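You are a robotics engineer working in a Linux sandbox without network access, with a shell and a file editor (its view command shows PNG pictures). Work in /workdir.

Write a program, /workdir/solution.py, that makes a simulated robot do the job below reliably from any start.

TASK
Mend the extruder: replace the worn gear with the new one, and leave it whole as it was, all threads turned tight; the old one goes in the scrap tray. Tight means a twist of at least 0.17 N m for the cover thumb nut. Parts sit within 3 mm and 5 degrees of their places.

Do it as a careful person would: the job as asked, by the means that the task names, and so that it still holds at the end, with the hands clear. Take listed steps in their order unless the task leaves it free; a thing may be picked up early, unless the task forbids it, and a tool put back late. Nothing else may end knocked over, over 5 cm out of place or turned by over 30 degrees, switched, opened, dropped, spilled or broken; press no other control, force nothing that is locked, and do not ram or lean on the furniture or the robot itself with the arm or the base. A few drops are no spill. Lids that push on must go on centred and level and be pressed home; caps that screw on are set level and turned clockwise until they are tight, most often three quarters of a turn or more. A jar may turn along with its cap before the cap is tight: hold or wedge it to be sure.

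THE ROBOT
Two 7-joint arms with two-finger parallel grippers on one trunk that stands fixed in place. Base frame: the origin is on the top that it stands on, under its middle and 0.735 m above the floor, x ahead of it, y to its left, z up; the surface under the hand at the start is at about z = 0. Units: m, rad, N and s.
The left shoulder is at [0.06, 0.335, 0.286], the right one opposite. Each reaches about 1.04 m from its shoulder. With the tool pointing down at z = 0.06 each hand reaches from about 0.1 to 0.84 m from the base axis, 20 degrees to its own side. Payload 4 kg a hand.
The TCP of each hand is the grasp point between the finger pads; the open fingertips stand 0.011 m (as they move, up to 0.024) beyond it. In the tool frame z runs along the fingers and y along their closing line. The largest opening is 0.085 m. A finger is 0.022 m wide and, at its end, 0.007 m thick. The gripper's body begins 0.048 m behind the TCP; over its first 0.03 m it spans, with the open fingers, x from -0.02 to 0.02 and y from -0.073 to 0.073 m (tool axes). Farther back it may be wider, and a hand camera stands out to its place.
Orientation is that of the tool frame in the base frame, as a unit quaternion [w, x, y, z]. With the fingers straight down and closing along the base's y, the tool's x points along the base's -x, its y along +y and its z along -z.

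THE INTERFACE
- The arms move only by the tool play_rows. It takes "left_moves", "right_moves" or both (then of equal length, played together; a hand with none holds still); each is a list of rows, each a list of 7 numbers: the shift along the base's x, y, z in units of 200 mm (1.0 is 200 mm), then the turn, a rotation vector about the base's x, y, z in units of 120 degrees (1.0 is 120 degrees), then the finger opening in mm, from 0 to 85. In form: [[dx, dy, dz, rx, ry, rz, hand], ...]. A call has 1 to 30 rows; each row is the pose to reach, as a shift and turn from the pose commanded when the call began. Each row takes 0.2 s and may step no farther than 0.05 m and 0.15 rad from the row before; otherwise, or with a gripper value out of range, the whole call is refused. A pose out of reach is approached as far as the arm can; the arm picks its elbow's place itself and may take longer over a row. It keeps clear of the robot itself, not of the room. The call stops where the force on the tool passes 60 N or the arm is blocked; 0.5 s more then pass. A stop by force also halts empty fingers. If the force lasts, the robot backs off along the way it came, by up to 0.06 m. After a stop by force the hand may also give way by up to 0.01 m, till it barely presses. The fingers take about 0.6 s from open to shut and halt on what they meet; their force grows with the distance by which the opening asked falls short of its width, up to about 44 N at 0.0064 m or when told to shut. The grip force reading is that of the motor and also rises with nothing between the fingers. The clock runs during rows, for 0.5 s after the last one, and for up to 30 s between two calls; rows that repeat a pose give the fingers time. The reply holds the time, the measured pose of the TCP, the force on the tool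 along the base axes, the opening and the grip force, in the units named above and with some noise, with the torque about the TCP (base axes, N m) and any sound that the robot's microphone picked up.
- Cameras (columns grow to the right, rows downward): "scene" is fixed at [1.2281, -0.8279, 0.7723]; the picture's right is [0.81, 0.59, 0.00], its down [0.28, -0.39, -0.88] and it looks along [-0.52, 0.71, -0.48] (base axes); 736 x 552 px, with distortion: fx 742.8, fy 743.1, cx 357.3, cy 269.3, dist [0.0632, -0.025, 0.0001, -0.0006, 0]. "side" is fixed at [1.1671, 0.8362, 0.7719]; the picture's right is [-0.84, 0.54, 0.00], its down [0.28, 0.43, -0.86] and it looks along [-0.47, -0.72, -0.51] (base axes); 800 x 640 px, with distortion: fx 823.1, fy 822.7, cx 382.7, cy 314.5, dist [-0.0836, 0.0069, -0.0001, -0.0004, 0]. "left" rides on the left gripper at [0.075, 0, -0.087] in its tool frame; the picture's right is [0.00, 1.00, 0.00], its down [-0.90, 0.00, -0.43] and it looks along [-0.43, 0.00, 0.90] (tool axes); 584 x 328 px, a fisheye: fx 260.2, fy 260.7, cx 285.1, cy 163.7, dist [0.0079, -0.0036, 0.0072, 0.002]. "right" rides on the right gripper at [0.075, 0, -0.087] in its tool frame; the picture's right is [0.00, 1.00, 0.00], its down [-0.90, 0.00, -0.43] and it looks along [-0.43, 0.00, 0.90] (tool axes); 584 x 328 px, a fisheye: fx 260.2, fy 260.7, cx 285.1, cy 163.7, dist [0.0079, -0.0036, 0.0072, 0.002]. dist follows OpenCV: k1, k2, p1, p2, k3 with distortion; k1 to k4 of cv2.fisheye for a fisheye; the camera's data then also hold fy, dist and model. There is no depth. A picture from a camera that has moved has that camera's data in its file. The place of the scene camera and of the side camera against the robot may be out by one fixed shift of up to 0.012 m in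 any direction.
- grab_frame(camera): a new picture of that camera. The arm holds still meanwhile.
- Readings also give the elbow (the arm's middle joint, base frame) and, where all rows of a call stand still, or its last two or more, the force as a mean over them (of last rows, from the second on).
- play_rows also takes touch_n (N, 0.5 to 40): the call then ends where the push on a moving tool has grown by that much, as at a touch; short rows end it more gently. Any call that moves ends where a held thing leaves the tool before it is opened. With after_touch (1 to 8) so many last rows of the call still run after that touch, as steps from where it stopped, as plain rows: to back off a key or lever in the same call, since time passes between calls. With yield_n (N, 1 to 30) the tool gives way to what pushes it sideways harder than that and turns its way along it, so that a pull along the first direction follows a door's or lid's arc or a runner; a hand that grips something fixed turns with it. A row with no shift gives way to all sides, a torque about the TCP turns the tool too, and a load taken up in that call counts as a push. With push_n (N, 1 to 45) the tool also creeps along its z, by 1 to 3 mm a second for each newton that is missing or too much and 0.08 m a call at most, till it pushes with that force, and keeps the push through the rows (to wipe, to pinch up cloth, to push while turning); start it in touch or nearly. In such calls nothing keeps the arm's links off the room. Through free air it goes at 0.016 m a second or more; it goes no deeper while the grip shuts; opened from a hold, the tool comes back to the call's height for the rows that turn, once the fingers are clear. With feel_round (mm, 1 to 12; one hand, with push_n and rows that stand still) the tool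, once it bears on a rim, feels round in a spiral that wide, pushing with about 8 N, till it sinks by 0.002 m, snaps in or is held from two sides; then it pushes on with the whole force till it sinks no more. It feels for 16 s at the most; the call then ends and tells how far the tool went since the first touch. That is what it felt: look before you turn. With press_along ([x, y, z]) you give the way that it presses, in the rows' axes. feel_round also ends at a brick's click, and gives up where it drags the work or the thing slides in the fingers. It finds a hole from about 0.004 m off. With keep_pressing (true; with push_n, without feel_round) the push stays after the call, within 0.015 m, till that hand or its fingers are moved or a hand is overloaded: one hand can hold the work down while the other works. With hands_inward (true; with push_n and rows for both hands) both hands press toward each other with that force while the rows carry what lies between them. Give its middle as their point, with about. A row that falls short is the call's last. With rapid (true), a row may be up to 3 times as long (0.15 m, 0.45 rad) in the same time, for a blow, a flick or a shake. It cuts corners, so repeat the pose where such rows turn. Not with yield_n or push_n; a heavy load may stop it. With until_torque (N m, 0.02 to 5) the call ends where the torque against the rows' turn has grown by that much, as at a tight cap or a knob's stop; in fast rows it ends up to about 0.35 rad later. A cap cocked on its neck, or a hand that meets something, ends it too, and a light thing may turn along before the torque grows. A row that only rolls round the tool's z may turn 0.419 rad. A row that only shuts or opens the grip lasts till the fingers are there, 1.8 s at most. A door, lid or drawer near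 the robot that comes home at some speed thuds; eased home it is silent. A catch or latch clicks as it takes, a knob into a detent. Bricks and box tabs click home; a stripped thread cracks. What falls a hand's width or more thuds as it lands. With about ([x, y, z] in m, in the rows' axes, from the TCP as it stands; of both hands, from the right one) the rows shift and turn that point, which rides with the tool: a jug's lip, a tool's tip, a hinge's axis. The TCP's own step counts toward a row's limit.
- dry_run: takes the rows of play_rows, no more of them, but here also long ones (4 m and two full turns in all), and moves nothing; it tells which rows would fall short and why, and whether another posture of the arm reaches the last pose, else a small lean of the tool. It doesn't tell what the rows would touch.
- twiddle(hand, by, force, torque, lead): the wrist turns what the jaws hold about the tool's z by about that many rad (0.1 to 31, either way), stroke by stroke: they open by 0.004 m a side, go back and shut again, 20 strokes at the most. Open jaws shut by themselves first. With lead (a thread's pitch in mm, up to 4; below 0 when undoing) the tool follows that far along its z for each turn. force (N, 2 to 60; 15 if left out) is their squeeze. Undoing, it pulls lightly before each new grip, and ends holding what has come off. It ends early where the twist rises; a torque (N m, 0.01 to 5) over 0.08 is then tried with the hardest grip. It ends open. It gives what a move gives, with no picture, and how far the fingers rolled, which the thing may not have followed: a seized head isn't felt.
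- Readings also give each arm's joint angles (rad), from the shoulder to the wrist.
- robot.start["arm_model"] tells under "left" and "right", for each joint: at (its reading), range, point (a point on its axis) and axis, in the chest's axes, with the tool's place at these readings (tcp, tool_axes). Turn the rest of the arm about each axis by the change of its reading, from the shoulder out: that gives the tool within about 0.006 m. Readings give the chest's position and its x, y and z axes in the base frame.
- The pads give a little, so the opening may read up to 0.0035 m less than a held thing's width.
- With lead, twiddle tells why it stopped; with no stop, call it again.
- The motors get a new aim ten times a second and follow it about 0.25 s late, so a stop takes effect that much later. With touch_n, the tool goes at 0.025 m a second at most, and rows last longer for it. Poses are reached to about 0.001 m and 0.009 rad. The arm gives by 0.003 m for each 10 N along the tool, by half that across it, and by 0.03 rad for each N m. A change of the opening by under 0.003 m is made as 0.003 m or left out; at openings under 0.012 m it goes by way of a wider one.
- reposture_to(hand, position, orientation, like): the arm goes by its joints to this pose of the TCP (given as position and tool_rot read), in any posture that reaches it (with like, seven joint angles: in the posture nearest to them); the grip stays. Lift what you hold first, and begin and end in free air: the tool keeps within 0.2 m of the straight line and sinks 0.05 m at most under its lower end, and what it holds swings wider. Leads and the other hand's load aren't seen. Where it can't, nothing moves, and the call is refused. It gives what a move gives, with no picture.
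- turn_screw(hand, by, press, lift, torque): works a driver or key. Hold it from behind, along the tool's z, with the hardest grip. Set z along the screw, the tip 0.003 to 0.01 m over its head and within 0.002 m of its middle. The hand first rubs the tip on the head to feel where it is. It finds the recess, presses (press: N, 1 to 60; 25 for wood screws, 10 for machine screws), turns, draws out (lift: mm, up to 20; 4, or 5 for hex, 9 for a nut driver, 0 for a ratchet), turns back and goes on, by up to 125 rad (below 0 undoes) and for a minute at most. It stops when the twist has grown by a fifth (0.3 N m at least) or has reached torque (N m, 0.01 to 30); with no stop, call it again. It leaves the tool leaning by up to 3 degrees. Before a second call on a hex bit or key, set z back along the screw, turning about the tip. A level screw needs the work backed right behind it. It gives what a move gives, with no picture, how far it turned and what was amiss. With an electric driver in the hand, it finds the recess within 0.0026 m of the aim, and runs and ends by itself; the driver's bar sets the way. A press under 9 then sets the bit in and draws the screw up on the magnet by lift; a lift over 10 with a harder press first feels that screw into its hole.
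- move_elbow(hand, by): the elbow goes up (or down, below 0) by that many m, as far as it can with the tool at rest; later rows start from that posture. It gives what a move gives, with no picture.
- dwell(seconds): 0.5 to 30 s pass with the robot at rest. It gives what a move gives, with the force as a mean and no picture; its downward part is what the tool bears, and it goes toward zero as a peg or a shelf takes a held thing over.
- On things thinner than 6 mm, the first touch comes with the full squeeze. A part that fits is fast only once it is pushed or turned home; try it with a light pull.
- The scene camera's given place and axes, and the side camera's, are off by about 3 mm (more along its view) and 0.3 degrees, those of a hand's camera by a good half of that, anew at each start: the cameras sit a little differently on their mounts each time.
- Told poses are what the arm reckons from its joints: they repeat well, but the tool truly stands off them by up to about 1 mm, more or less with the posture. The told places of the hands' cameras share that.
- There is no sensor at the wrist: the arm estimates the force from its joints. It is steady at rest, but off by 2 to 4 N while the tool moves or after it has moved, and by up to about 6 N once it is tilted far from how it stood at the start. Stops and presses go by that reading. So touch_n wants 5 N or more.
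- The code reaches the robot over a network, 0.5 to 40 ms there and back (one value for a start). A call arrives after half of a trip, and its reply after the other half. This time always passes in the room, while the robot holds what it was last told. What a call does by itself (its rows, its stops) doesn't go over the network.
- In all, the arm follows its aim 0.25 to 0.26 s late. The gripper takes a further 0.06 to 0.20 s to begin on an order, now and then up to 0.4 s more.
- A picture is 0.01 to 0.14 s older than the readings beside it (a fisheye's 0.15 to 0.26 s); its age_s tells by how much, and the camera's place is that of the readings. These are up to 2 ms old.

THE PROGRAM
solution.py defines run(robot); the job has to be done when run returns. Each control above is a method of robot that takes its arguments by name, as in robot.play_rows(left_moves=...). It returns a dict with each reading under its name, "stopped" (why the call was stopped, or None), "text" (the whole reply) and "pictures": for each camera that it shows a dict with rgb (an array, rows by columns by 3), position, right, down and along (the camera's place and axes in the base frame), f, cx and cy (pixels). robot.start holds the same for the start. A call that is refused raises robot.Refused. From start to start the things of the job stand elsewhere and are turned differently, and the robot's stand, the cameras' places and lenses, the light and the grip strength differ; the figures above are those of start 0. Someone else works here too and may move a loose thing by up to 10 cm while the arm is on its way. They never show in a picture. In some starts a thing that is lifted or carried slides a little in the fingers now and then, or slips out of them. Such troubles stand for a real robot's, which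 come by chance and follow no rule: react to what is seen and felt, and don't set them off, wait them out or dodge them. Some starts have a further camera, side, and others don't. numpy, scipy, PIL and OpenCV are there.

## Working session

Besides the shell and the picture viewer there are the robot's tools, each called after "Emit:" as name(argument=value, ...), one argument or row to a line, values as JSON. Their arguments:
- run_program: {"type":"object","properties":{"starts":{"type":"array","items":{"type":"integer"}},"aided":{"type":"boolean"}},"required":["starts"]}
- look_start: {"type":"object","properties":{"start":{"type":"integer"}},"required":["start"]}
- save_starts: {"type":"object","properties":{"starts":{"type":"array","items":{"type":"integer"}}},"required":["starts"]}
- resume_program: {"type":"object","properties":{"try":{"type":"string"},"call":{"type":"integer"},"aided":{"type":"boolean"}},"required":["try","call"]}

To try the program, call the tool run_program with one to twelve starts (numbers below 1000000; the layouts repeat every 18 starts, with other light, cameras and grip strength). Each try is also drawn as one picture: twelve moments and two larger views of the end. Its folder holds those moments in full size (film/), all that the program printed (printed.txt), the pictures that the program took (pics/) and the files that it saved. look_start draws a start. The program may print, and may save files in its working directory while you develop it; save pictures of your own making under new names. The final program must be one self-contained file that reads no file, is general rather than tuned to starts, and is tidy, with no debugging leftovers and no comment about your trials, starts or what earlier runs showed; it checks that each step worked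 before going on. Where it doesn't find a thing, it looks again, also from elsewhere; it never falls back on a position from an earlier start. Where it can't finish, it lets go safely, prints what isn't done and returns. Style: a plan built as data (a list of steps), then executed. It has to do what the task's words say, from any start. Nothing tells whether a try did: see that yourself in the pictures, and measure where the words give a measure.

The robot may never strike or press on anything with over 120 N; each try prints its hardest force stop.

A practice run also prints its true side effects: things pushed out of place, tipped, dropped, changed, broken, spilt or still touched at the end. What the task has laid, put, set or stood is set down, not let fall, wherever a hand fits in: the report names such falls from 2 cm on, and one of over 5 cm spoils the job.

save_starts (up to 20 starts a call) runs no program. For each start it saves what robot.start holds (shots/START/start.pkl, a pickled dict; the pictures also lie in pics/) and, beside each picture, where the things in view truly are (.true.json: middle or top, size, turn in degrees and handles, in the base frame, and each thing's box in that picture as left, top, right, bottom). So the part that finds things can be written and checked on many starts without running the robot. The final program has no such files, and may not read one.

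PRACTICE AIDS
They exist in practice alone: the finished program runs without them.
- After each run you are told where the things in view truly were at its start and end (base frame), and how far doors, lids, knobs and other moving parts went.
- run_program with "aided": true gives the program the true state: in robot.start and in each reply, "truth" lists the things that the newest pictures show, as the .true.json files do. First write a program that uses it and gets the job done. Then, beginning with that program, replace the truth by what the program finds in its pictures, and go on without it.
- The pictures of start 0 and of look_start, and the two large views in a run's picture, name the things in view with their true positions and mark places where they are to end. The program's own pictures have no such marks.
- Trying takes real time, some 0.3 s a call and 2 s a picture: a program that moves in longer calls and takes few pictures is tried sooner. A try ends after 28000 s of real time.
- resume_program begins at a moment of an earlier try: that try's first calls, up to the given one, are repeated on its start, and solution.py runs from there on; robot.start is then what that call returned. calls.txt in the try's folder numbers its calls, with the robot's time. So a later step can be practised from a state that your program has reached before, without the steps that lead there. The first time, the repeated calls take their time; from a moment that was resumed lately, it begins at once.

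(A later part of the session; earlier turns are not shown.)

View /workdir/v/b.png

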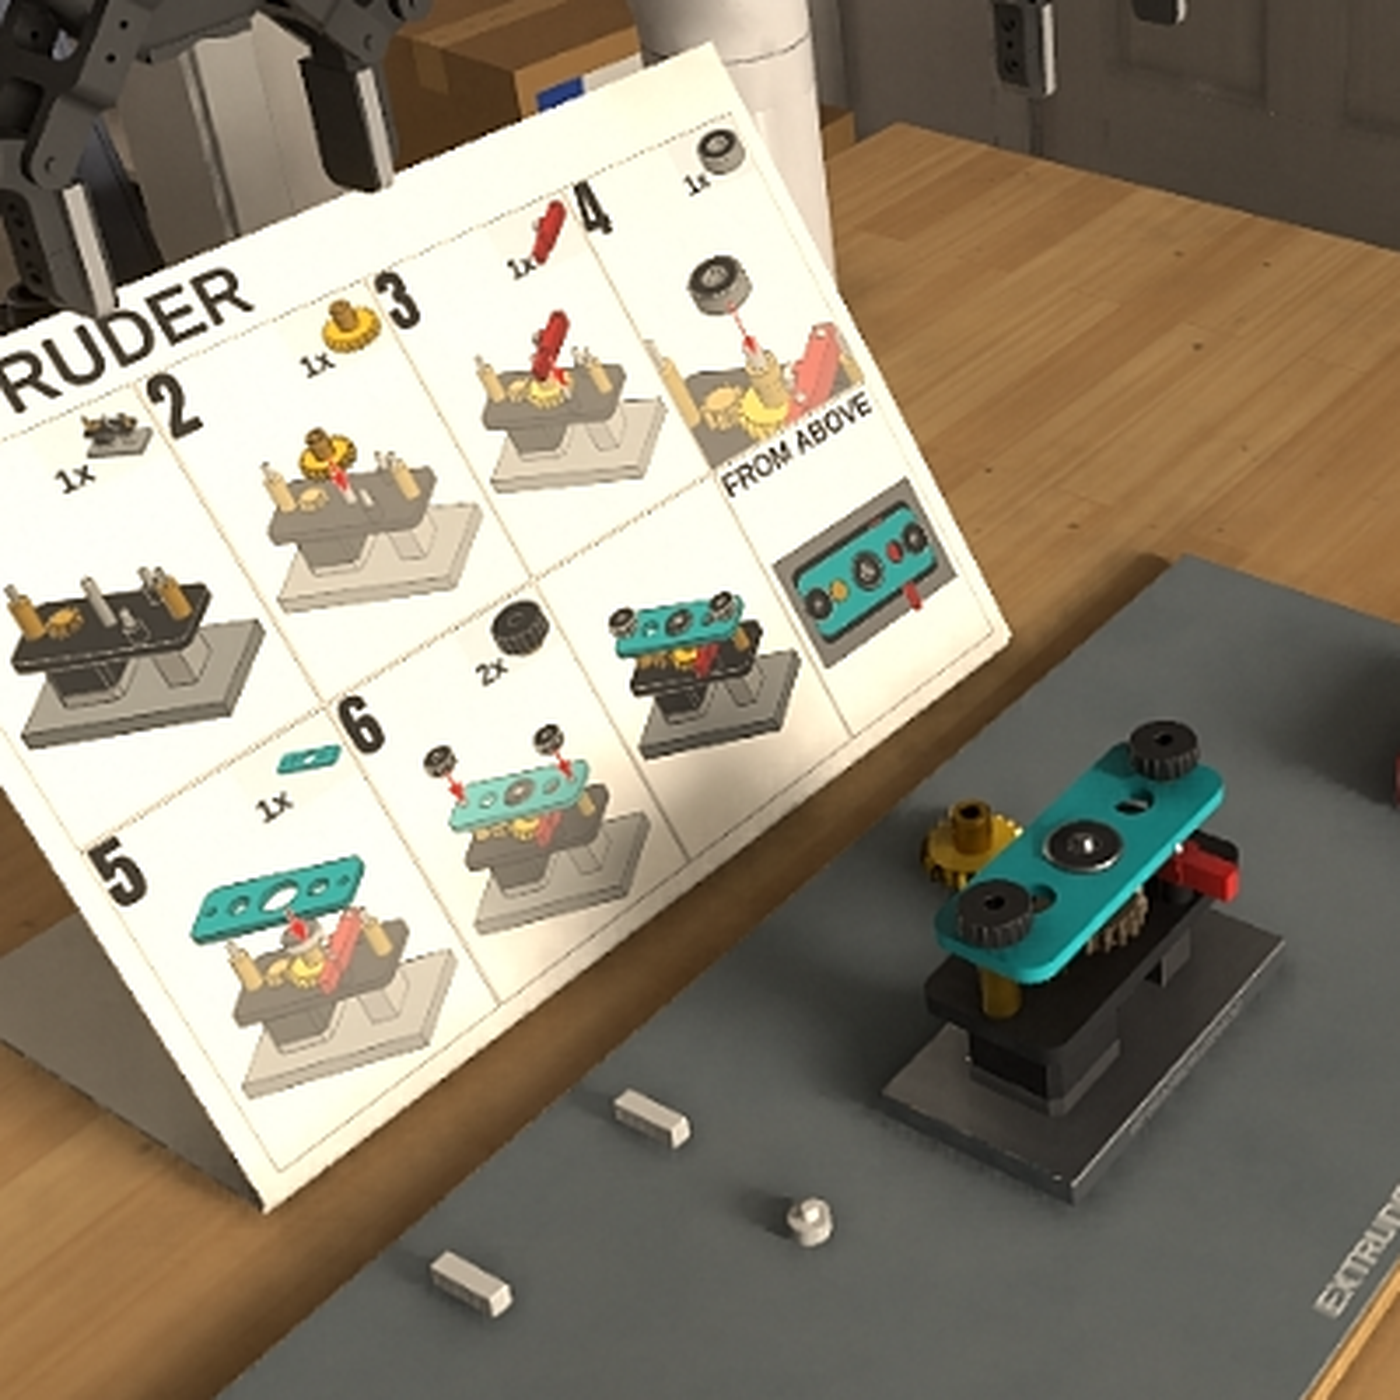

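```bash
mkdir -p /workdir/dev; cd /workdir; cat > dev/lib0.py <<'EOF'
import numpy as np, cv2, pickle, time
from scipy.spatial.transform import Rotation as Rot

DOWN = np.diag([-1.0, 1.0, -1.0])
def rz(a): return Rot.from_rotvec([0, 0, a]).as_matrix()
def ry(a): return Rot.from_rotvec([0, a, 0]).as_matrix()
def rx(a): return Rot.from_rotvec([a, 0, 0]).as_matrix()
def q2m(q): return Rot.from_quat([q[1], q[2], q[3], q[0]]).as_matrix()
def down(yaw_deg=0): return rz(np.radians(yaw_deg)) @ DOWN

class Bot:
    def __init__(s, robot):
        s.r = robot; s.last = dict(robot.start); s.grip = {}
        for h in ('left', 'right'): s.grip[h] = min(85, s.last[h + '_opening'] * 1000)
        s.n = 0
    def take(s, rep, tag=''):
        s.last.update(rep); return rep
    def pos(s, h): return np.array(s.last[h + '_position'])
    def rot(s, h): return q2m(s.last[h + '_tool_rot'])
    def show(s, h, tag, rep=None):
        L = s.last
        e = Rot.from_matrix(s.rot(h) @ DOWN.T).as_rotvec()
        print(f"[{tag}] t={L['t']} p={L[h+'_position']} rv={np.round(np.degrees(e),2).tolist()} F={L[h+'_force']} T={L[h+'_torque']} open={L[h+'_opening']} gf={L[h+'_gripper_force']} j7={L[h+'_joint angles'][6]} stop={L.get('stopped')}")
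        if rep is not None:
            extra = [l for l in rep['text'].split('\n') if not l.startswith(('left_', 'right_', 'chest', 't:'))]
            if extra: print('     ', extra)
    def rel(s, h, d=(0, 0, 0), rv=(0, 0, 0), grip=None, step=0.03, astep=0.14, hold=0, tag='rel', **kw):
        d = np.array(d, float); rv = np.array(rv, float)
        if grip is not None: s.grip[h] = grip
        n = int(max(1, np.ceil(np.linalg.norm(d) / step), np.ceil(np.linalg.norm(rv) / astep)))
        parts = int(np.ceil((n + hold) / 30))
        n = int(np.ceil(n / parts))
        for _ in range(parts):
            rows = [[*(d / parts * k / n / 0.2), *(rv / parts * k / n / np.radians(120)), s.grip[h]] for k in range(1, n + 1)]
            rows += [rows[-1]] * min(hold, 30 - n)
            rows = [[float(x) for x in r] for r in rows]
            rep = s.take(s.r.play_rows(**{h + '_moves': rows}, **kw))
            if rep['stopped']: break
        s.show(h, tag, rep)
        return rep
    def go(s, h, p=None, R=None, grip=None, fine=0, tag='go', **kw):
        p = s.pos(h) if p is None else np.array(p, float)
        R = s.rot(h) if R is None else R
        rep = s.rel(h, p - s.pos(h), Rot.from_matrix(R @ s.rot(h).T).as_rotvec(), grip, tag=tag, **kw)
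        for _ in range(fine):
            if rep['stopped']: break
            rep = s.rel(h, p - s.pos(h), Rot.from_matrix(R @ s.rot(h).T).as_rotvec(), hold=1, tag=tag + '+')
        return rep
    def jaw(s, h, mm, hold=3): return s.rel(h, grip=mm, hold=hold, tag=f'jaw{mm}')
    def pic(s, cam, name):
        rep = s.take(s.r.grab_frame(camera=cam))
        p = dict(rep['pictures'][cam])
        p['state'] = {k: v for k, v in s.last.items() if k not in ('pictures', 'text', 'arm_model')}
        pickle.dump(p, open(f'{name}.pkl', 'wb'))
        return p
def truth(robot, name):
    return [t for t in robot.start['truth'] if t['name'] == name]
EOF
cat > dev/e1.py <<'EOF'
def run(robot):
    b = Bot(robot); h = 'right'
    print(robot.start.keys()); print(robot.start.get('truth'))
    c = np.array([0.57, -0.07, 0.0])
    b.go('left', [0.45, 0.35, 0.35])
    b.go(h, c + [0, 0, 0.25], down(0), fine=1); b.pic(h, 'a0')
    b.go(h, c + [0.03, 0, 0.16], down(0), fine=1); b.pic(h, 'a1')
    b.go(h, c + [0.0, 0, 0.135], down(0), fine=1); b.pic(h, 'a2')
    b.go(h, c + [0.0, -0.052, 0.135], down(0), fine=1); b.pic(h, 'a3')
    b.go(h, c + [0.0, 0.0, 0.14], down(90), fine=1); b.pic(h, 'a4')
    b.go(h, c + [0.0, 0.0, 0.14], down(0), fine=1)
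    b.go(h, c + [0.0, 0.0, 0.14], down(-90), fine=1); b.pic(h, 'a5')
    b.go(h, c + [0.0, 0.0, 0.14], down(-180), fine=1); b.pic(h, 'a6')
    b.go(h, c + [0.0, 0.0, 0.16], down(-90))
    b.go(h, c + [0.0, 0.0, 0.16], down(0))
    b.go(h, c + [-0.06, -0.19, 0.16], down(0))
    b.go(h, c + [-0.06, -0.19, 0.08], down(0)); b.pic(h, 'a7')
    b.go(h, c + [-0.03, -0.15, 0.055], down(0)); b.pic(h, 'a8')
    print(b.last['text'])
EOF
cat dev/lib0.py dev/e1.py > solution.py
```

```text
(no output)
```

Emit:
run_program(
  starts=[0],
  aided=true,
)

```text
start 0: the program ran to its end; ended at 36 s after 31 calls; force stops 0; side effects: none; picture: runs/002_start0/film.png
truly, at the start (base frame, m): new gear middle [0.652, -0.092, 0.024], turned 102.0 degrees; idler arm middle [0.58, -0.049, 0.086], turned 90.0 degrees; shaft bearing middle [0.57, -0.07, 0.099], turned 90.0 degrees; gear cover middle [0.57, -0.07, 0.098], turned 90.0 degrees; cover thumb nut middle [0.57, -0.122, 0.108], turned 90.0 degrees; cover thumb nut middle [0.57, -0.018, 0.108], turned 90.0 degrees; worn gear middle [0.57, -0.07, 0.082], turned 90.0 degrees; extruder scrap top [0.645, 0.155, 0.015], turned 90.0 degrees; leaflet middle [0.291, -0.098, 0.133], turned 94.0 degrees; extruder body middle [0.57, -0.07, 0.059], turned 90.0 degrees; extruder service board middle [0.57, -0.07, 0.011], turned 90.0 degrees; scrap tray middle [0.645, 0.155, 0.023], turned 90.0 degrees
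truly, at the end (base frame, m): new gear middle [0.652, -0.092, 0.024], turned 102.0 degrees; idler arm middle [0.58, -0.049, 0.086], turned 90.0 degrees; shaft bearing middle [0.57, -0.07, 0.099], turned 90.0 degrees; gear cover middle [0.57, -0.07, 0.098], turned 90.0 degrees; cover thumb nut middle [0.57, -0.122, 0.108], turned 90.0 degrees; cover thumb nut middle [0.57, -0.018, 0.108], turned 90.0 degrees; worn gear middle [0.57, -0.07, 0.082], turned 90.0 degrees; extruder scrap top [0.645, 0.155, 0.015], turned 90.0 degrees; extruder body middle [0.57, -0.07, 0.059], turned 90.0 degrees; extruder service board middle [0.57, -0.07, 0.011], turned 90.0 degrees; leaflet middle [0.29, -0.092, 0.133], turned 93.0 degrees; scrap tray middle [0.645, 0.155, 0.023], turned 90.0 degrees
short by 0.005 m and 0.122 rad)', "right joints allow a turn about the tool's z of: [6.109, 0.0]"]
[go] t=17.3 p=[0.5699, -0.0698, 0.1403] rv=[-0.11, 0.34, -0.11] F=[0.2, -0.3, -1.1] T=[0.06, -0.12, 0.0] open=0.0852 gf=0.1 j7=1.92 stop=None
      ["right joints allow a turn about the tool's z of: [6.283, -1.047]"]
[go+] t=18.2 p=[0.5701, -0.0704, 0.1395] rv=[0.23, -0.11, 0.0] F=[1.2, -0.9, -0.9] T=[0.11, 0.05, -0.05] open=0.0852 gf=0.1 j7=1.916 stop=None
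      ["right joints allow a turn about the tool's z of: [6.283, -1.047]"]
[go] t=21.1 p=[0.5698, -0.0699, 0.1403] rv=[-0.13, -0.0, -90.08] F=[-0.2, -1.0, -0.4] T=[0.08, -0.18, -0.07] open=0.0852 gf=0.0 j7=0.375 stop=None
      ["right joints allow a turn about the tool's z of: [4.712, -2.618]"]
[go+] t=22.0 p=[0.5698, -0.0699, 0.1393] rv=[-0.13, 0.0, -89.92] F=[-0.5, -1.3, 0.8] T=[0.08, -0.15, -0.08] open=0.0852 gf=0.0 j7=0.379 stop=None
      ["right joints allow a turn about the tool's z of: [4.712, -2.618]"]
[go] t=25.0 p=[0.5701, -0.0697, 0.1405] rv=[0.0, 0.18, 179.77] F=[-1.1, -0.5, 0.4] T=[0.1, -0.17, -0.05] open=0.0852 gf=0.0 j7=-1.141 stop=None
      ["right joints allow a turn about the tool's z of: [3.142, -4.189]"]
[go+] t=25.9 p=[0.5702, -0.0697, 0.1405] rv=[0.0, 0.0, 180.0] F=[-1.2, -0.5, 0.4] T=[0.1, -0.17, -0.06] open=0.0852 gf=0.0 j7=-1.14 stop=None
      ["right joints allow a turn about the tool's z of: [3.142, -4.189]"]
[go] t=28.9 p=[0.5701, -0.0707, 0.1599] rv=[0.13, 0.25, -89.84] F=[0.6, 0.4, 0.1] T=[-0.01, 0.03, -0.16] open=0.0852 gf=0.0 j7=0.394 stop=None
      ["right joints allow a turn about the tool's z of: [4.712, -2.618]"]
[go] t=31.8 p=[0.5696, -0.07, 0.1599] rv=[0.23, -0.23, 0.23] F=[-0.7, -0.7, 0.5] T=[0.12, -0.15, 0.03] open=0.0852 gf=0.1 j7=1.93 stop=None
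      ["right joints allow a turn about the tool's z of: [6.283, -1.047]"]
[go] t=33.7 p=[0.5101, -0.2603, 0.159] rv=[0.11, -0.11, 0.0] F=[1.2, -0.6, 0.1] T=[0.11, 0.14, -0.02] open=0.0852 gf=0.0 j7=1.96 stop=None
      ["right joints allow a turn about the tool's z of: [6.283, -1.047]"]
[go] t=34.9 p=[0.5105, -0.2589, 0.0806] rv=[-0.23, 0.23, 0.0] F=[-0.1, -0.2, 0.9] T=[-0.03, -0.09, 0.08] open=0.0852 gf=0.1 j7=1.916 stop=None
      ["right joints allow a turn about the tool's z of: [6.283, -1.047]"]
[go] t=35.8 p=[0.5403, -0.2202, 0.0544] rv=[-0.23, 0.34, 0.0] F=[1.2, -0.5, 0.3] T=[0.09, 0.09, -0.14] open=0.0852 gf=0.2 j7=1.927 stop=None
      ["right joints allow a turn about the tool's z of: [6.283, -1.047]"]
taken
```

```bash
cd /workdir; ls runs/002_start0 runs/002_start0/*/; cat runs/002_start0/printed.txt | cut -c1-260 | head -40; head -5 runs/002_start0/calls.txt | cut -c1-300
```

```text
runs/002_start0:
a0.pkl
a1.pkl
a2.pkl
a3.pkl
a4.pkl
a5.pkl
a6.pkl
a7.pkl
a8.pkl
calls.txt
film
film.png
pics
printed.txt
solution.py

runs/002_start0/film/:
00_0s.png
01_6s.png
02_6s.png
03_14s.png
04_14s.png
05_21s.png
06_21s.png
07_29s.png
08_29s.png
09_35s.png
10_35s.png
11_36s.png

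runs/002_start0/pics/:
000_left.json
000_left.png
000_right.json
000_right.png
000_scene.json
000_scene.png
000_side.json
000_side.png
004_right.json
004_right.png
008_right.json
008_right.png
011_right.json
011_right.png
014_right.json
014_right.png
018_right.json
018_right.png
024_right.json
024_right.png
027_right.json
027_right.png
034_right.json
034_right.png
036_right.json
036_right.png
dict_keys(['stopped', 'text', 't', 'left_position', 'left_tool_rot', 'left_force', 'left_torque', 'left_opening', 'left_gripper_force', 'left_joint angles', 'left_elbow', 'right_position', 'right_tool_rot', 'right_force', 'right_torque', 'right_opening', 'righ
[{'name': 'new gear', 'centre': [0.652, -0.092, 0.024], 'size': [0.043, 0.043, 0.025], 'yaw': 102.0, 'tilt': 0, 'foot_top_z': [0.011, 0.036]}, {'name': 'idler arm', 'centre': [0.58, -0.049, 0.086], 'size': [0.024, 0.073, 0.011], 'yaw': 90.0, 'tilt': 0, 'foot_t
[go] t=1.8 p=[0.4498, 0.35, 0.3503] rv=[-0.11, 0.0, 0.11] F=[-0.3, 0.5, -1.0] T=[-0.02, -0.12, -0.11] open=0.0852 gf=0.1 j7=3.063 stop=None
      ["left joints allow a turn about the tool's z of: [0.0, -6.283]"]
[go] t=3.7 p=[0.5699, -0.0701, 0.25] rv=[-0.11, 0.11, 0.0] F=[-1.0, -0.8, -0.7] T=[0.16, -0.24, -0.03] open=0.0852 gf=0.0 j7=2.391 stop=None
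      ["right joints allow a turn about the tool's z of: [6.109, -0.873]"]
[go+] t=4.7 p=[0.57, -0.0702, 0.25] rv=[0.11, -0.11, 0.0] F=[-1.5, -1.0, 0.2] T=[0.21, -0.39, -0.02] open=0.0852 gf=0.1 j7=2.391 stop=None
      ["right joints allow a turn about the tool's z of: [6.109, -0.873]"]
[go] t=6.0 p=[0.5999, -0.0701, 0.1601] rv=[0.0, 0.0, 0.0] F=[-0.8, -1.3, -1.4] T=[0.2, -0.25, 0.02] open=0.0852 gf=0.0 j7=2.389 stop=None
      ["right joints allow a turn about the tool's z of: [6.109, -0.873]"]
[go+] t=6.9 p=[0.6008, -0.0699, 0.1597] rv=[0.0, -0.11, 0.0] F=[-0.7, -0.6, -1.1] T=[0.1, -0.17, 0.03] open=0.0852 gf=0.1 j7=2.389 stop=None
      ["right joints allow a turn about the tool's z of: [6.109, -0.873]"]
[go] t=7.9 p=[0.5698, -0.0706, 0.1359] rv=[0.0, -0.23, 0.0] F=[0.0, -2.2, 0.7] T=[0.4, -0.07, -0.09] open=0.0852 gf=0.1 j7=2.321 stop=None
      ["right joints allow a turn about the tool's z of: [6.283, -0.873]"]
[go+] t=8.8 p=[0.5692, -0.0694, 0.1345] rv=[-0.23, 0.34, 0.0] F=[-0.6, -1.3, 1.0] T=[0.09, -0.23, 0.01] open=0.0852 gf=0.1 j7=2.323 stop=None
      ["right joints allow a turn about the tool's z of: [6.283, -0.873]"]
[go] t=9.8 p=[0.5704, -0.1215, 0.1352] rv=[0.34, 0.11, 0.0] F=[0.7, 0.8, 1.3] T=[-0.12, 0.04, 0.02] open=0.0852 gf=0.0 j7=2.389 stop=None
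      ["right joints allow a turn about the tool's z of: [6.283, -0.873]"]
[go+] t=10.7 p=[0.5703, -0.1225, 0.1349] rv=[-0.11, -0.23, -0.11] F=[0.9, 0.2, 1.5] T=[0.0, -0.11, 0.03] open=0.0852 gf=0.1 j7=2.381 stop=None
      ["right joints allow a turn about the tool's z of: [6.283, -0.873]"]
[go] t=14.1 p=[0.5678, -0.0837, 0.1384] rv=[-0.12, -0.49, 67.0] F=[-0.9, -1.4, 0.3] T=[0.25, -0.15, -0.01] open=0.0852 gf=0.0 j7=3.056 stop=None
      ['right hand out of reach, approached as far as the arm can: row 10 (row 10: joint 6, 7 at its end (1 is at the shoulder); short by 0.005 m and 0.14 rad)', "right joints allow a turn about the tool's z of: [6.109, 0.0]", 'the right upper arm leant on som
[go+] t=14.9 p=[0.5675, -0.0836, 0.138] rv=[-0.24, -0.36, 67.57] F=[-0.6, -0.5, 0.9] T=[0.0, -0.17, -0.11] open=0.0852 gf=0.1 j7=3.061 stop=None
      ['right hand out of reach, approached as far as the arm can: row 1 (row 1: joint 7 at its end (1 is at the shoulder); short by 0.005 m and 0.122 rad)', "right joints allow a turn about the tool's z of: [6.109, 0.0]"]
[go] t=17.3 p=[0.5699, -0.0698, 0.1403] rv=[-0.11, 0.34, -0.11] F=[0.2, -0.3, -1.1] T=[0.06, -0.12, 0.0] open=0.0852 gf=0.1 j7=1.92 stop=None
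      ["right joints allow a turn about the tool's z of: [6.283, -1.047]"]
[go+] t=18.2 p=[0.5701, -0.0704, 0.1395] rv=[0.23, -0.11, 0.0] F=[1.2, -0.9, -0.9] T=[0.11, 0.05, -0.05] open=0.0852 gf=0.1 j7=1.916 stop=None
      ["right joints allow a turn about the tool's z of: [6.283, -1.047]"]
[go] t=21.1 p=[0.5698, -0.0699, 0.1403] rv=[-0.13, -0.0, -90.08] F=[-0.2, -1.0, -0.4] T=[0.08, -0.18, -0.07] open=0.0852 gf=0.0 j7=0.375 stop=None
      ["right joints allow a turn about the tool's z of: [4.712, -2.618]"]
[go+] t=22.0 p=[0.5698, -0.0699, 0.1393] rv=[-0.13, 0.0, -89.92] F=[-0.5, -1.3, 0.8] T=[0.08, -0.15, -0.08] open=0.0852 gf=0.0 j7=0.379 stop=None
      ["right joints allow a turn about the tool's z of: [4.712, -2.618]"]
[go] t=25.0 p=[0.5701, -0.0697, 0.1405] rv=[0.0, 0.18, 179.77] F=[-1.1, -0.5, 0.4] T=[0.1, -0.17, -0.05] open=0.0852 gf=0.0 j7=-1.141 stop=None
      ["right joints allow a turn about the tool's z of: [3.142, -4.189]"]
[go+] t=25.9 p=[0.5702, -0.0697, 0.1405] rv=[0.0, 0.0, 180.0] F=[-1.2, -0.5, 0.4] T=[0.1, -0.17, -0.06] open=0.0852 gf=0.0 j7=-1.14 stop=None
      ["right joints allow a turn about the tool's z of: [3.142, -4.189]"]
[go] t=28.9 p=[0.5701, -0.0707, 0.1599] rv=[0.13, 0.25, -89.84] F=[0.6, 0.4, 0.1] T=[-0.01, 0.03, -0.16] open=0.0852 gf=0.0 j7=0.394 stop=None
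      ["right joints allow a turn about the tool's z of: [4.712, -2.618]"]
[go] t=31.8 p=[0.5696, -0.07, 0.1599] rv=[0.23, -0.23, 0.23] F=[-0.7, -0.7, 0.5] T=[0.12, -0.15, 0.03] open=0.0852 gf=0.1 j7=1.93 stop=None
      ["right joints allow a turn about the tool's z of: [6.283, -1.047]"]
1 1.8 s play_rows
2 3.7 s play_rows
3 4.7 s play_rows
4 4.7 s grab_frame
5 6.0 s play_rows
```

View /workdir/runs/002_start0/film.png

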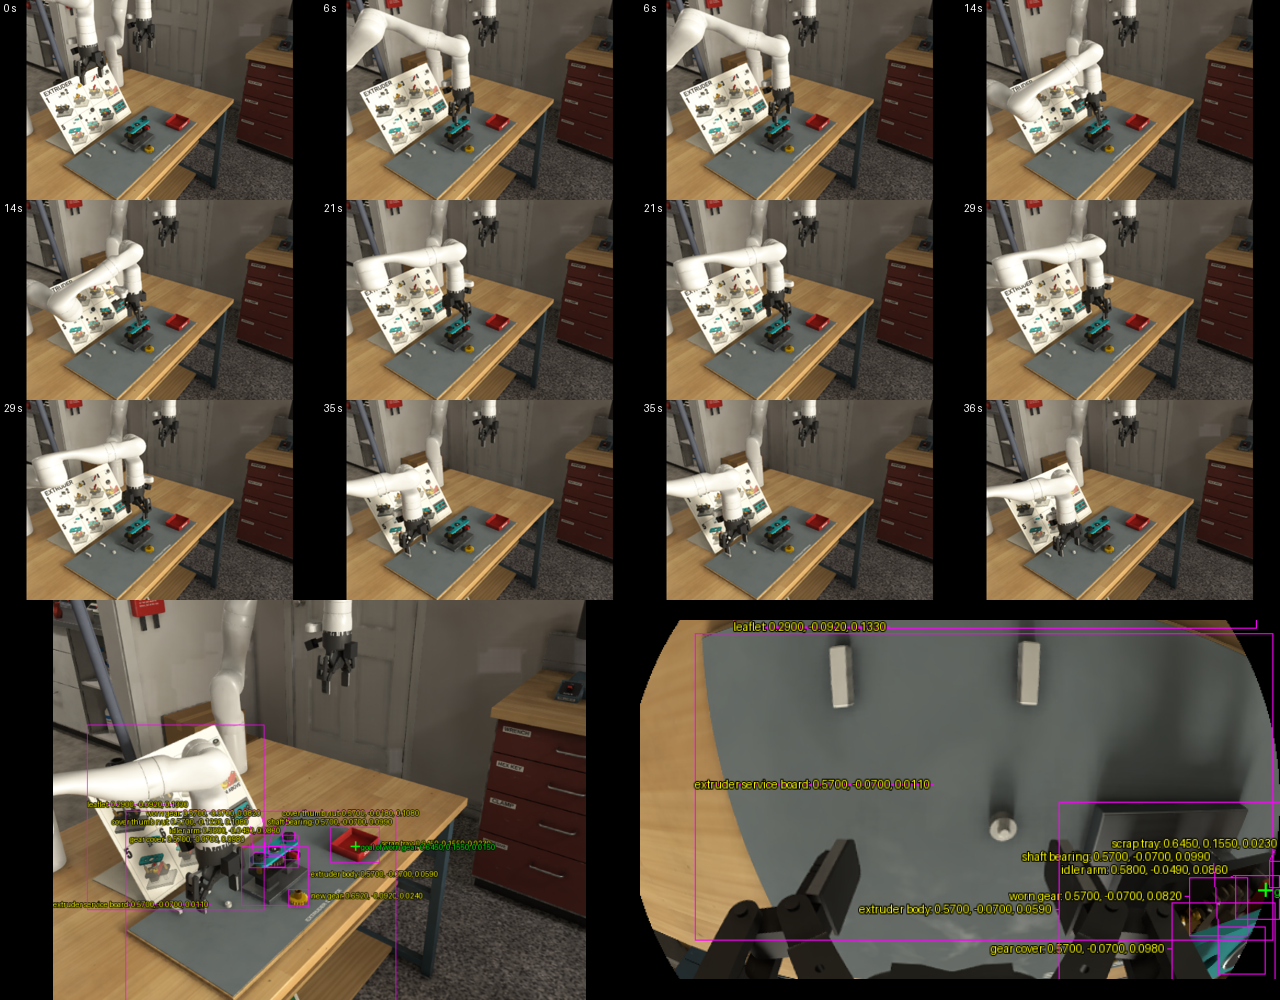

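```bash
cd /workdir; cat > dev/vw.py <<'EOF'
import sys,pickle,numpy as np,cv2,json
from PIL import Image
def load(p):
    if p.endswith('.pkl'): return pickle.load(open(p,'rb'))
    d=json.load(open(p[:-4]+'.json')); d={k:(np.array(v) if isinstance(v,list) else v) for k,v in d.items()}
    d['rgb']=np.array(Image.open(p).convert('RGB')); return d
def project(c,P):
    P=np.asarray(P,float)-c['position']
    x=P@c['right'];y=P@c['down'];z=P@c['along']
    k=c['dist']
    if c['model']=='fisheye':
        r=np.hypot(x,y)+1e-12; t=np.arctan2(r,z); t2=t*t
        s=t*(1+t2*(k[0]+t2*(k[1]+t2*(k[2]+t2*k[3]))))/r
        u,v=x*s,y*s
    else:
        a,b=x/z,y/z; r2=a*a+b*b; g=1+r2*(k[0]+r2*(k[1]+r2*k[4]))
        u=a*g+2*k[2]*a*b+k[3]*(r2+2*a*a); v=b*g+k[2]*(r2+2*b*b)+2*k[3]*a*b
    return np.stack([c['f']*u+c['cx'],c['fy']*v+c['cy']],-1)
def ray(c,uv):
    uv=np.asarray(uv,float).reshape(-1,1,2)
    K=np.array([[c['f'],0,c['cx']],[0,c['fy'],c['cy']],[0,0,1]])
    if c['model']=='fisheye': n=cv2.fisheye.undistortPoints(uv,K,np.array(c['dist'],float))
    else: n=cv2.undistortPoints(uv,K,np.array(c['dist'],float))
    n=n.reshape(-1,2)
    d=n[:,:1]*c['right']+n[:,1:]*c['down']+c['along']
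    return d/np.linalg.norm(d,axis=1,keepdims=True)
def onz(c,uv,z):
    d=ray(c,uv); return c['position']+d*((z-c['position'][2])/d[:,2])[:,None]
def ortho(c,cx,cy,z,hx,hy,res):
    xs=np.arange(-hx,hx,res)+cx; ys=np.arange(-hy,hy,res)+cy
    X,Y=np.meshgrid(xs,ys,indexing='ij')
    uv=project(c,np.stack([X,Y,np.full_like(X,z)],-1)).astype(np.float32)
    return cv2.remap(c['rgb'],uv[...,0],uv[...,1],cv2.INTER_CUBIC)
def gam(im,g=0.7): return (255*(im/255.)**g).astype(np.uint8)
def sheet(ims,cols,out):
    h=max(i.shape[0] for i in ims); w=max(i.shape[1] for i in ims); rows=-(-len(ims)//cols)
    W=np.zeros((rows*h,cols*w,3),np.uint8)
    for k,i in enumerate(ims): W[k//cols*h:k//cols*h+i.shape[0],k%cols*w:k%cols*w+i.shape[1]]=i
    Image.fromarray(W).save(out)
def crop(c,box,s,g=0.7):
    im=c['rgb'][box[1]:box[3],box[0]:box[2]]
    return gam(cv2.resize(im,None,fx=s,fy=s,interpolation=cv2.INTER_CUBIC),g)
if __name__=='__main__':
    a=sys.argv[1:]; out=a[0]; cols=int(a[1]); s=float(a[2]); box=[int(x) for x in a[3].split(',')]
    sheet([crop(load(p),box,s) for p in a[4:]],cols,out)
EOF
python3 dev/vw.py v/a.png 2 2 90,40,490,328 runs/002_start0/a{1,2,3,5}.pkl; python3 dev/vw.py v/b.png 2 2 90,0,490,328 runs/002_start0/a{6,4,7,0}.pkl
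```

```text
(no output)
```

View /workdir/v/a.png

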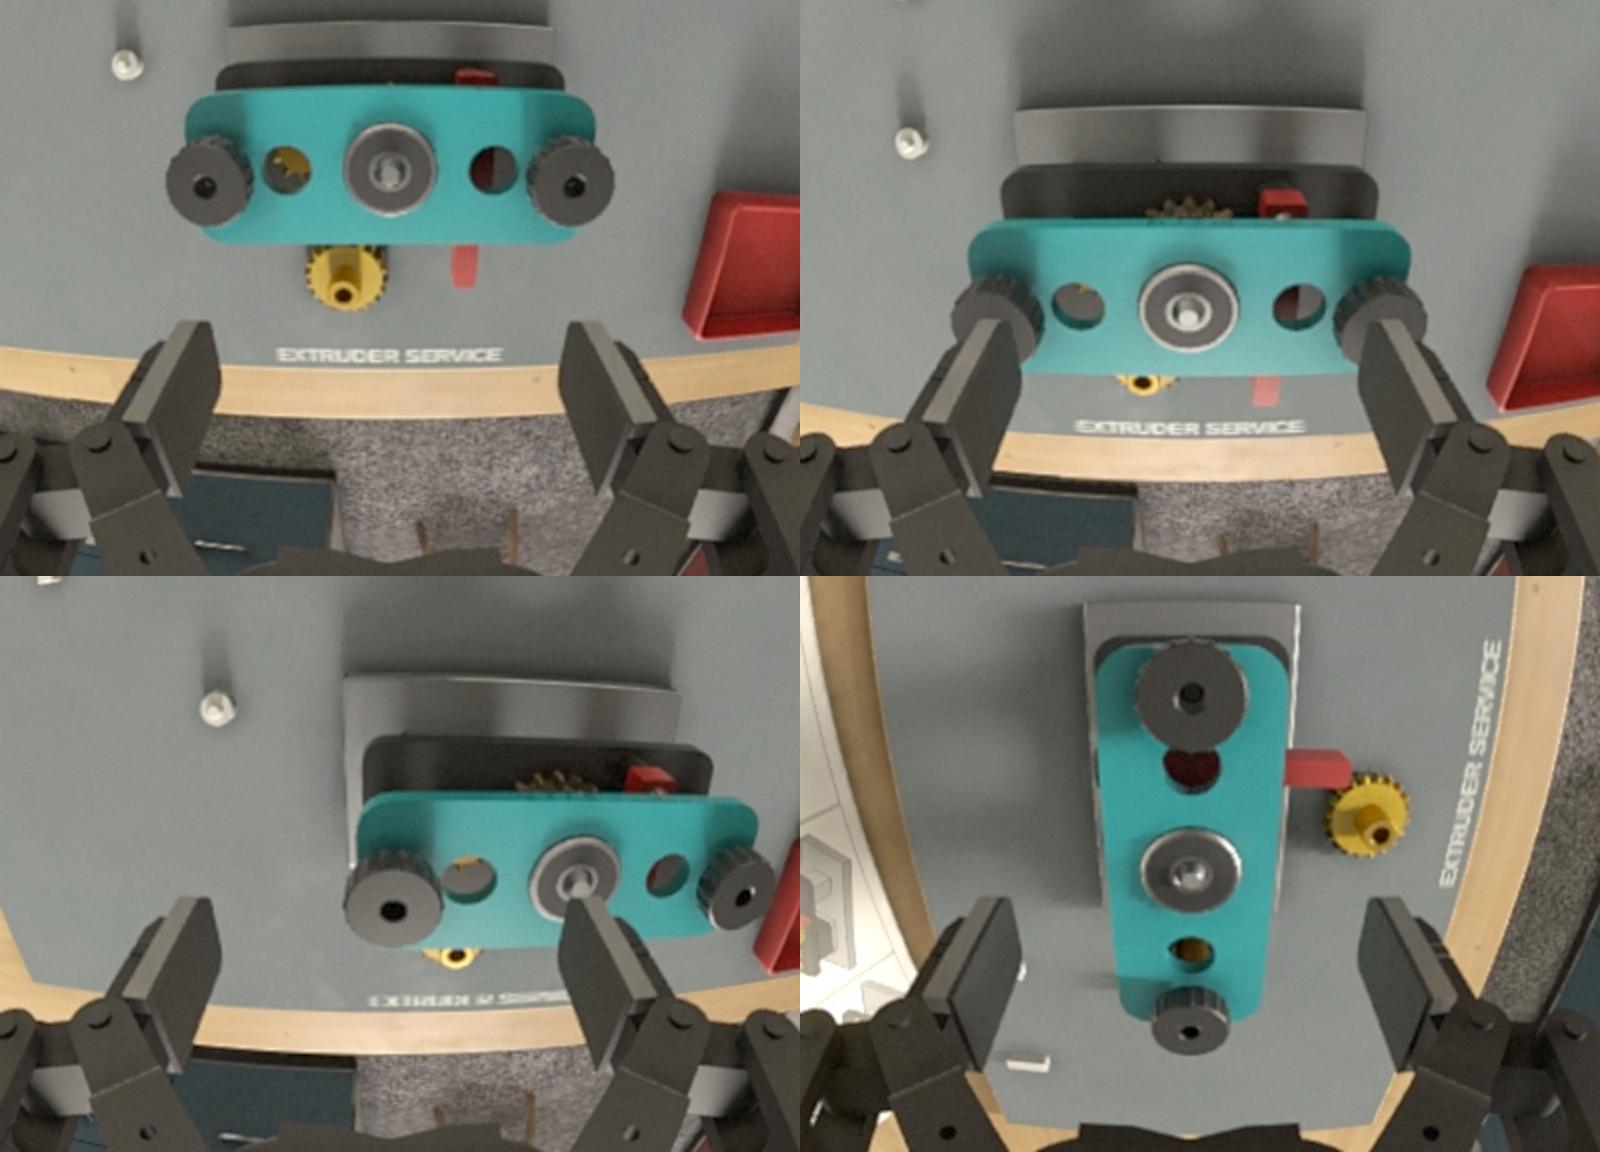

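View /workdir/v/b.png

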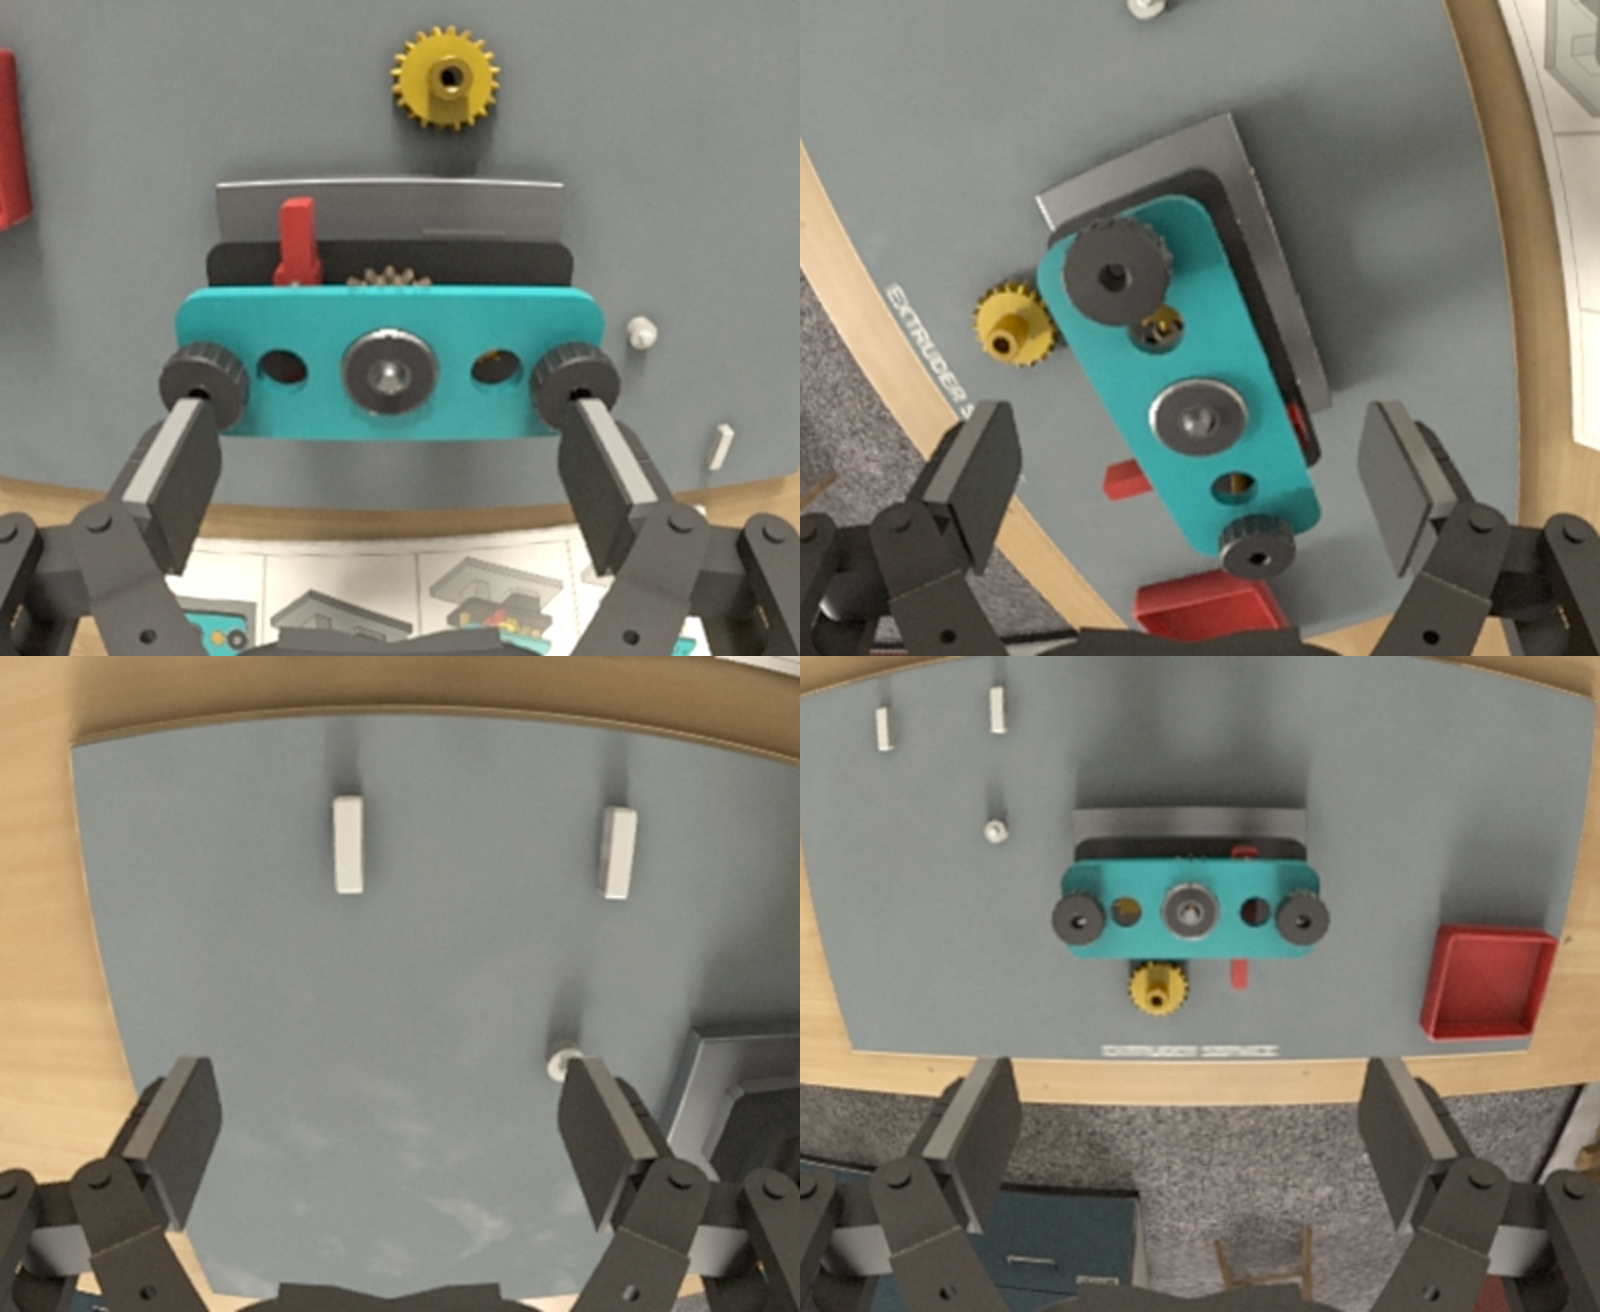

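```bash
cd /workdir; python3 - <<'EOF'
import re
s=open('dev/lib0.py').read()
s=s.replace("""if not l.startswith(('left_', 'right_', 'chest', 't:'))]""","""if not l.startswith(('left_', 'right_', 'chest', 't:')) and 'joints allow' not in l]""")
s=s.replace("""j7={L[h+'_joint angles'][6]} stop""","""j7={L[h+'_joint angles'][6]} ez={L[h+'_elbow'][2]} stop""")
s=s.replace("def truth(robot, name):","""    def tw(s, h, **kw):
        rep = s.take(s.r.twiddle(hand=h, **kw)); s.show(h, f'twiddle {kw}', rep)
        print('      keys', {k: v for k, v in rep.items() if not k.startswith(('left_', 'right_', 'chest')) and k not in ('text', 'pictures', 'truth', 't', 'stopped')})
        s.grip[h] = min(85, s.last[h + '_opening'] * 1000); return rep
    def tr(s, *names):
        rep = s.r.grab_frame(camera='scene')
        for t in rep.get('truth', []):
            if any(n in t['name'] for n in names): print('      TRUE', t['name'], t.get('centre'), t['yaw'], t.get('tilt'), t.get('foot_top_z'))
def truth(robot, name):""")
open('dev/lib0.py','w').write(s)
EOF
cat > dev/e2.py <<'EOF'
def run(robot):
    b = Bot(robot); h = 'right'
    c = np.array([0.57, -0.07, 0.0])
    b.go('left', [0.45, 0.30, 0.35])
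    n = c + [0, -0.052, 0]
    b.go(h, n + [0, 0, 0.25], down(-90), grip=36)
    b.go(h, n + [0, 0, 0.15], down(-90), grip=36)
    b.go(h, n + [0, 0, 0.128], down(-90), step=0.005, hold=2)
    b.pic(h, 'a0')
    b.jaw(h, 0)
    b.pic(h, 'a1')
    b.jaw(h, 33)
    for i in range(4):
        b.tw(h, by=-6.28, force=30, torque=0.5, lead=-1.0)
        b.tr('nut')
        b.pic(h, f'b{i}')
        if b.last['right_opening'] < 0.027: break
EOF
cat dev/lib0.py dev/e2.py > solution.py
```

```text
(no output)
```

Emit:
run_program(
  starts=[0],
  aided=true,
)

```text
start 0: the program ran to its end; ended at 174 s after 20 calls; force stops 0; side effects: none; picture: runs/003_start0/film.png
truly, at the start (base frame, m): new gear middle [0.652, -0.092, 0.024], turned 102.0 degrees; idler arm middle [0.58, -0.049, 0.086], turned 90.0 degrees; shaft bearing middle [0.57, -0.07, 0.099], turned 90.0 degrees; gear cover middle [0.57, -0.07, 0.098], turned 90.0 degrees; cover thumb nut middle [0.57, -0.122, 0.108], turned 90.0 degrees; cover thumb nut middle [0.57, -0.018, 0.108], turned 90.0 degrees; worn gear middle [0.57, -0.07, 0.082], turned 90.0 degrees; extruder scrap top [0.645, 0.155, 0.015], turned 90.0 degrees; leaflet middle [0.291, -0.098, 0.133], turned 94.0 degrees; extruder body middle [0.57, -0.07, 0.059], turned 90.0 degrees; extruder service board middle [0.57, -0.07, 0.011], turned 90.0 degrees; scrap tray middle [0.645, 0.155, 0.023], turned 90.0 degrees
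truly, at the end (base frame, m): new gear middle [0.652, -0.092, 0.024], turned 102.0 degrees; idler arm middle [0.579, -0.049, 0.086], turned 90.0 degrees; shaft bearing middle [0.57, -0.07, 0.099], turned 90.0 degrees; gear cover middle [0.57, -0.07, 0.098], turned 90.0 degrees; cover thumb nut middle [0.57, -0.122, 0.112], turned 87.0 degrees; cover thumb nut middle [0.57, -0.018, 0.108], turned 90.0 degrees; worn gear middle [0.57, -0.07, 0.082], turned 90.0 degrees; extruder scrap top [0.645, 0.155, 0.015], turned 90.0 degrees; extruder body middle [0.57, -0.07, 0.059], turned 90.0 degrees; extruder service board middle [0.57, -0.07, 0.011], turned 90.0 degrees; leaflet middle [0.291, -0.098, 0.133], turned 94.0 degrees; scrap tray middle [0.645, 0.155, 0.023], turned 90.0 degrees
-0.19, -0.05, -0.11] open=0.0363 gf=0.1 j7=1.04 ez=0.6217 stop=None
[go] t=5.8 p=[0.5696, -0.1217, 0.1507] rv=[0.0, -0.25, -89.84] F=[0.6, -0.6, -0.9] T=[0.07, -0.03, -0.04] open=0.0363 gf=0.1 j7=1.0 ez=0.6 stop=None
[go] t=7.8 p=[0.5696, -0.1221, 0.1277] rv=[0.0, -0.25, -89.84] F=[-0.4, 0.1, -0.9] T=[0.07, -0.13, 0.0] open=0.0363 gf=0.0 j7=0.993 ez=0.5922 stop=None
[jaw0] t=9.5 p=[0.5699, -0.1219, 0.1271] rv=[0.13, -0.38, -89.92] F=[0.0, 1.6, -0.5] T=[-0.19, -0.35, -0.04] open=0.0249 gf=43.6 j7=0.991 ez=0.5922 stop=None
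[jaw33] t=11.1 p=[0.57, -0.122, 0.127] rv=[0.13, 0.13, -89.92] F=[-0.2, 0.7, 0.3] T=[0.0, -0.09, -0.08] open=0.0336 gf=0.1 j7=0.998 ez=0.5921 stop=None
[twiddle {'by': -6.28, 'force': 30, 'torque': 0.5, 'lead': -1.0}] t=51.6 p=[0.57, -0.1224, 0.1288] rv=[-0.13, -0.13, -90.65] F=[0.3, -0.3, -0.3] T=[0.08, 0.03, -0.04] open=0.0375 gf=0.0 j7=0.979 ez=0.592 stop=None
      ['fingers rolled: -6.283', 'strokes: 4']
      keys {'fingers rolled': -6.283, 'strokes': 4}
      TRUE cover thumb nut [0.57, -0.122, 0.109] 89.0 0 [0.102, 0.116]
      TRUE cover thumb nut [0.57, -0.018, 0.108] 90.0 0 [0.101, 0.115]
[twiddle {'by': -6.28, 'force': 30, 'torque': 0.5, 'lead': -1.0}] t=92.2 p=[0.57, -0.1218, 0.1298] rv=[-0.51, -0.0, -90.4] F=[0.8, -0.3, -0.9] T=[-0.06, -0.05, 0.08] open=0.0375 gf=0.0 j7=0.983 ez=0.5911 stop=None
      ['fingers rolled: -6.283', 'strokes: 4']
      keys {'fingers rolled': -6.283, 'strokes': 4}
      TRUE cover thumb nut [0.57, -0.122, 0.11] 89.0 0 [0.103, 0.117]
      TRUE cover thumb nut [0.57, -0.018, 0.108] 90.0 0 [0.101, 0.115]
[twiddle {'by': -6.28, 'force': 30, 'torque': 0.5, 'lead': -1.0}] t=132.8 p=[0.57, -0.1216, 0.1312] rv=[-0.64, -0.0, -90.65] F=[-0.5, -1.2, 1.1] T=[0.18, -0.15, -0.12] open=0.0375 gf=0.0 j7=0.976 ez=0.5911 stop=None
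      ['fingers rolled: -6.283', 'strokes: 4']
      keys {'fingers rolled': -6.283, 'strokes': 4}
      TRUE cover thumb nut [0.57, -0.122, 0.111] 88.0 0 [0.104, 0.118]
      TRUE cover thumb nut [0.57, -0.018, 0.108] 90.0 0 [0.101, 0.115]
[twiddle {'by': -6.28, 'force': 30, 'torque': 0.5, 'lead': -1.0}] t=173.6 p=[0.57, -0.1222, 0.1324] rv=[-0.77, 0.13, -91.13] F=[0.2, 0.4, -0.1] T=[-0.02, -0.05, 0.04] open=0.0375 gf=0.0 j7=0.97 ez=0.5911 stop=None
      ['fingers rolled: -6.283', 'strokes: 4']
      keys {'fingers rolled': -6.283, 'strokes': 4}
      TRUE cover thumb nut [0.57, -0.122, 0.112] 87.0 0 [0.105, 0.119]
      TRUE cover thumb nut [0.57, -0.018, 0.108] 90.0 0 [0.101, 0.115]
```

```bash
cd /workdir; cat runs/003_start0/calls.txt | tail -5; cat > dev/e2.py <<'EOF'
def run(robot):
    b = Bot(robot); h = 'right'
    c = np.array([0.57, -0.07, 0.0])
    n = c + [0, -0.052, 0]
    b.go(h, n + [0, 0, 0.132], down(-90), step=0.005, hold=2)
    for i in range(8):
        b.tw(h, by=-3.14, force=30, torque=0.5, lead=-1.0)
        b.tr('nut')
        if b.last['right_opening'] < 0.027: break
    b.pic(h, f'b0')
    if b.last['right_opening'] < 0.027:
        b.grip[h] = 0
        b.rel(h, [0, 0, 0.02], step=0.005)
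        b.pic(h, 'b1'); b.tr('nut')
EOF
cat dev/lib0.py dev/e2.py > solution.py
```

```text
16 132.9 s grab_frame
17 132.9 s grab_frame
18 173.6 s twiddle
19 173.7 s grab_frame
20 173.7 s grab_frame
```

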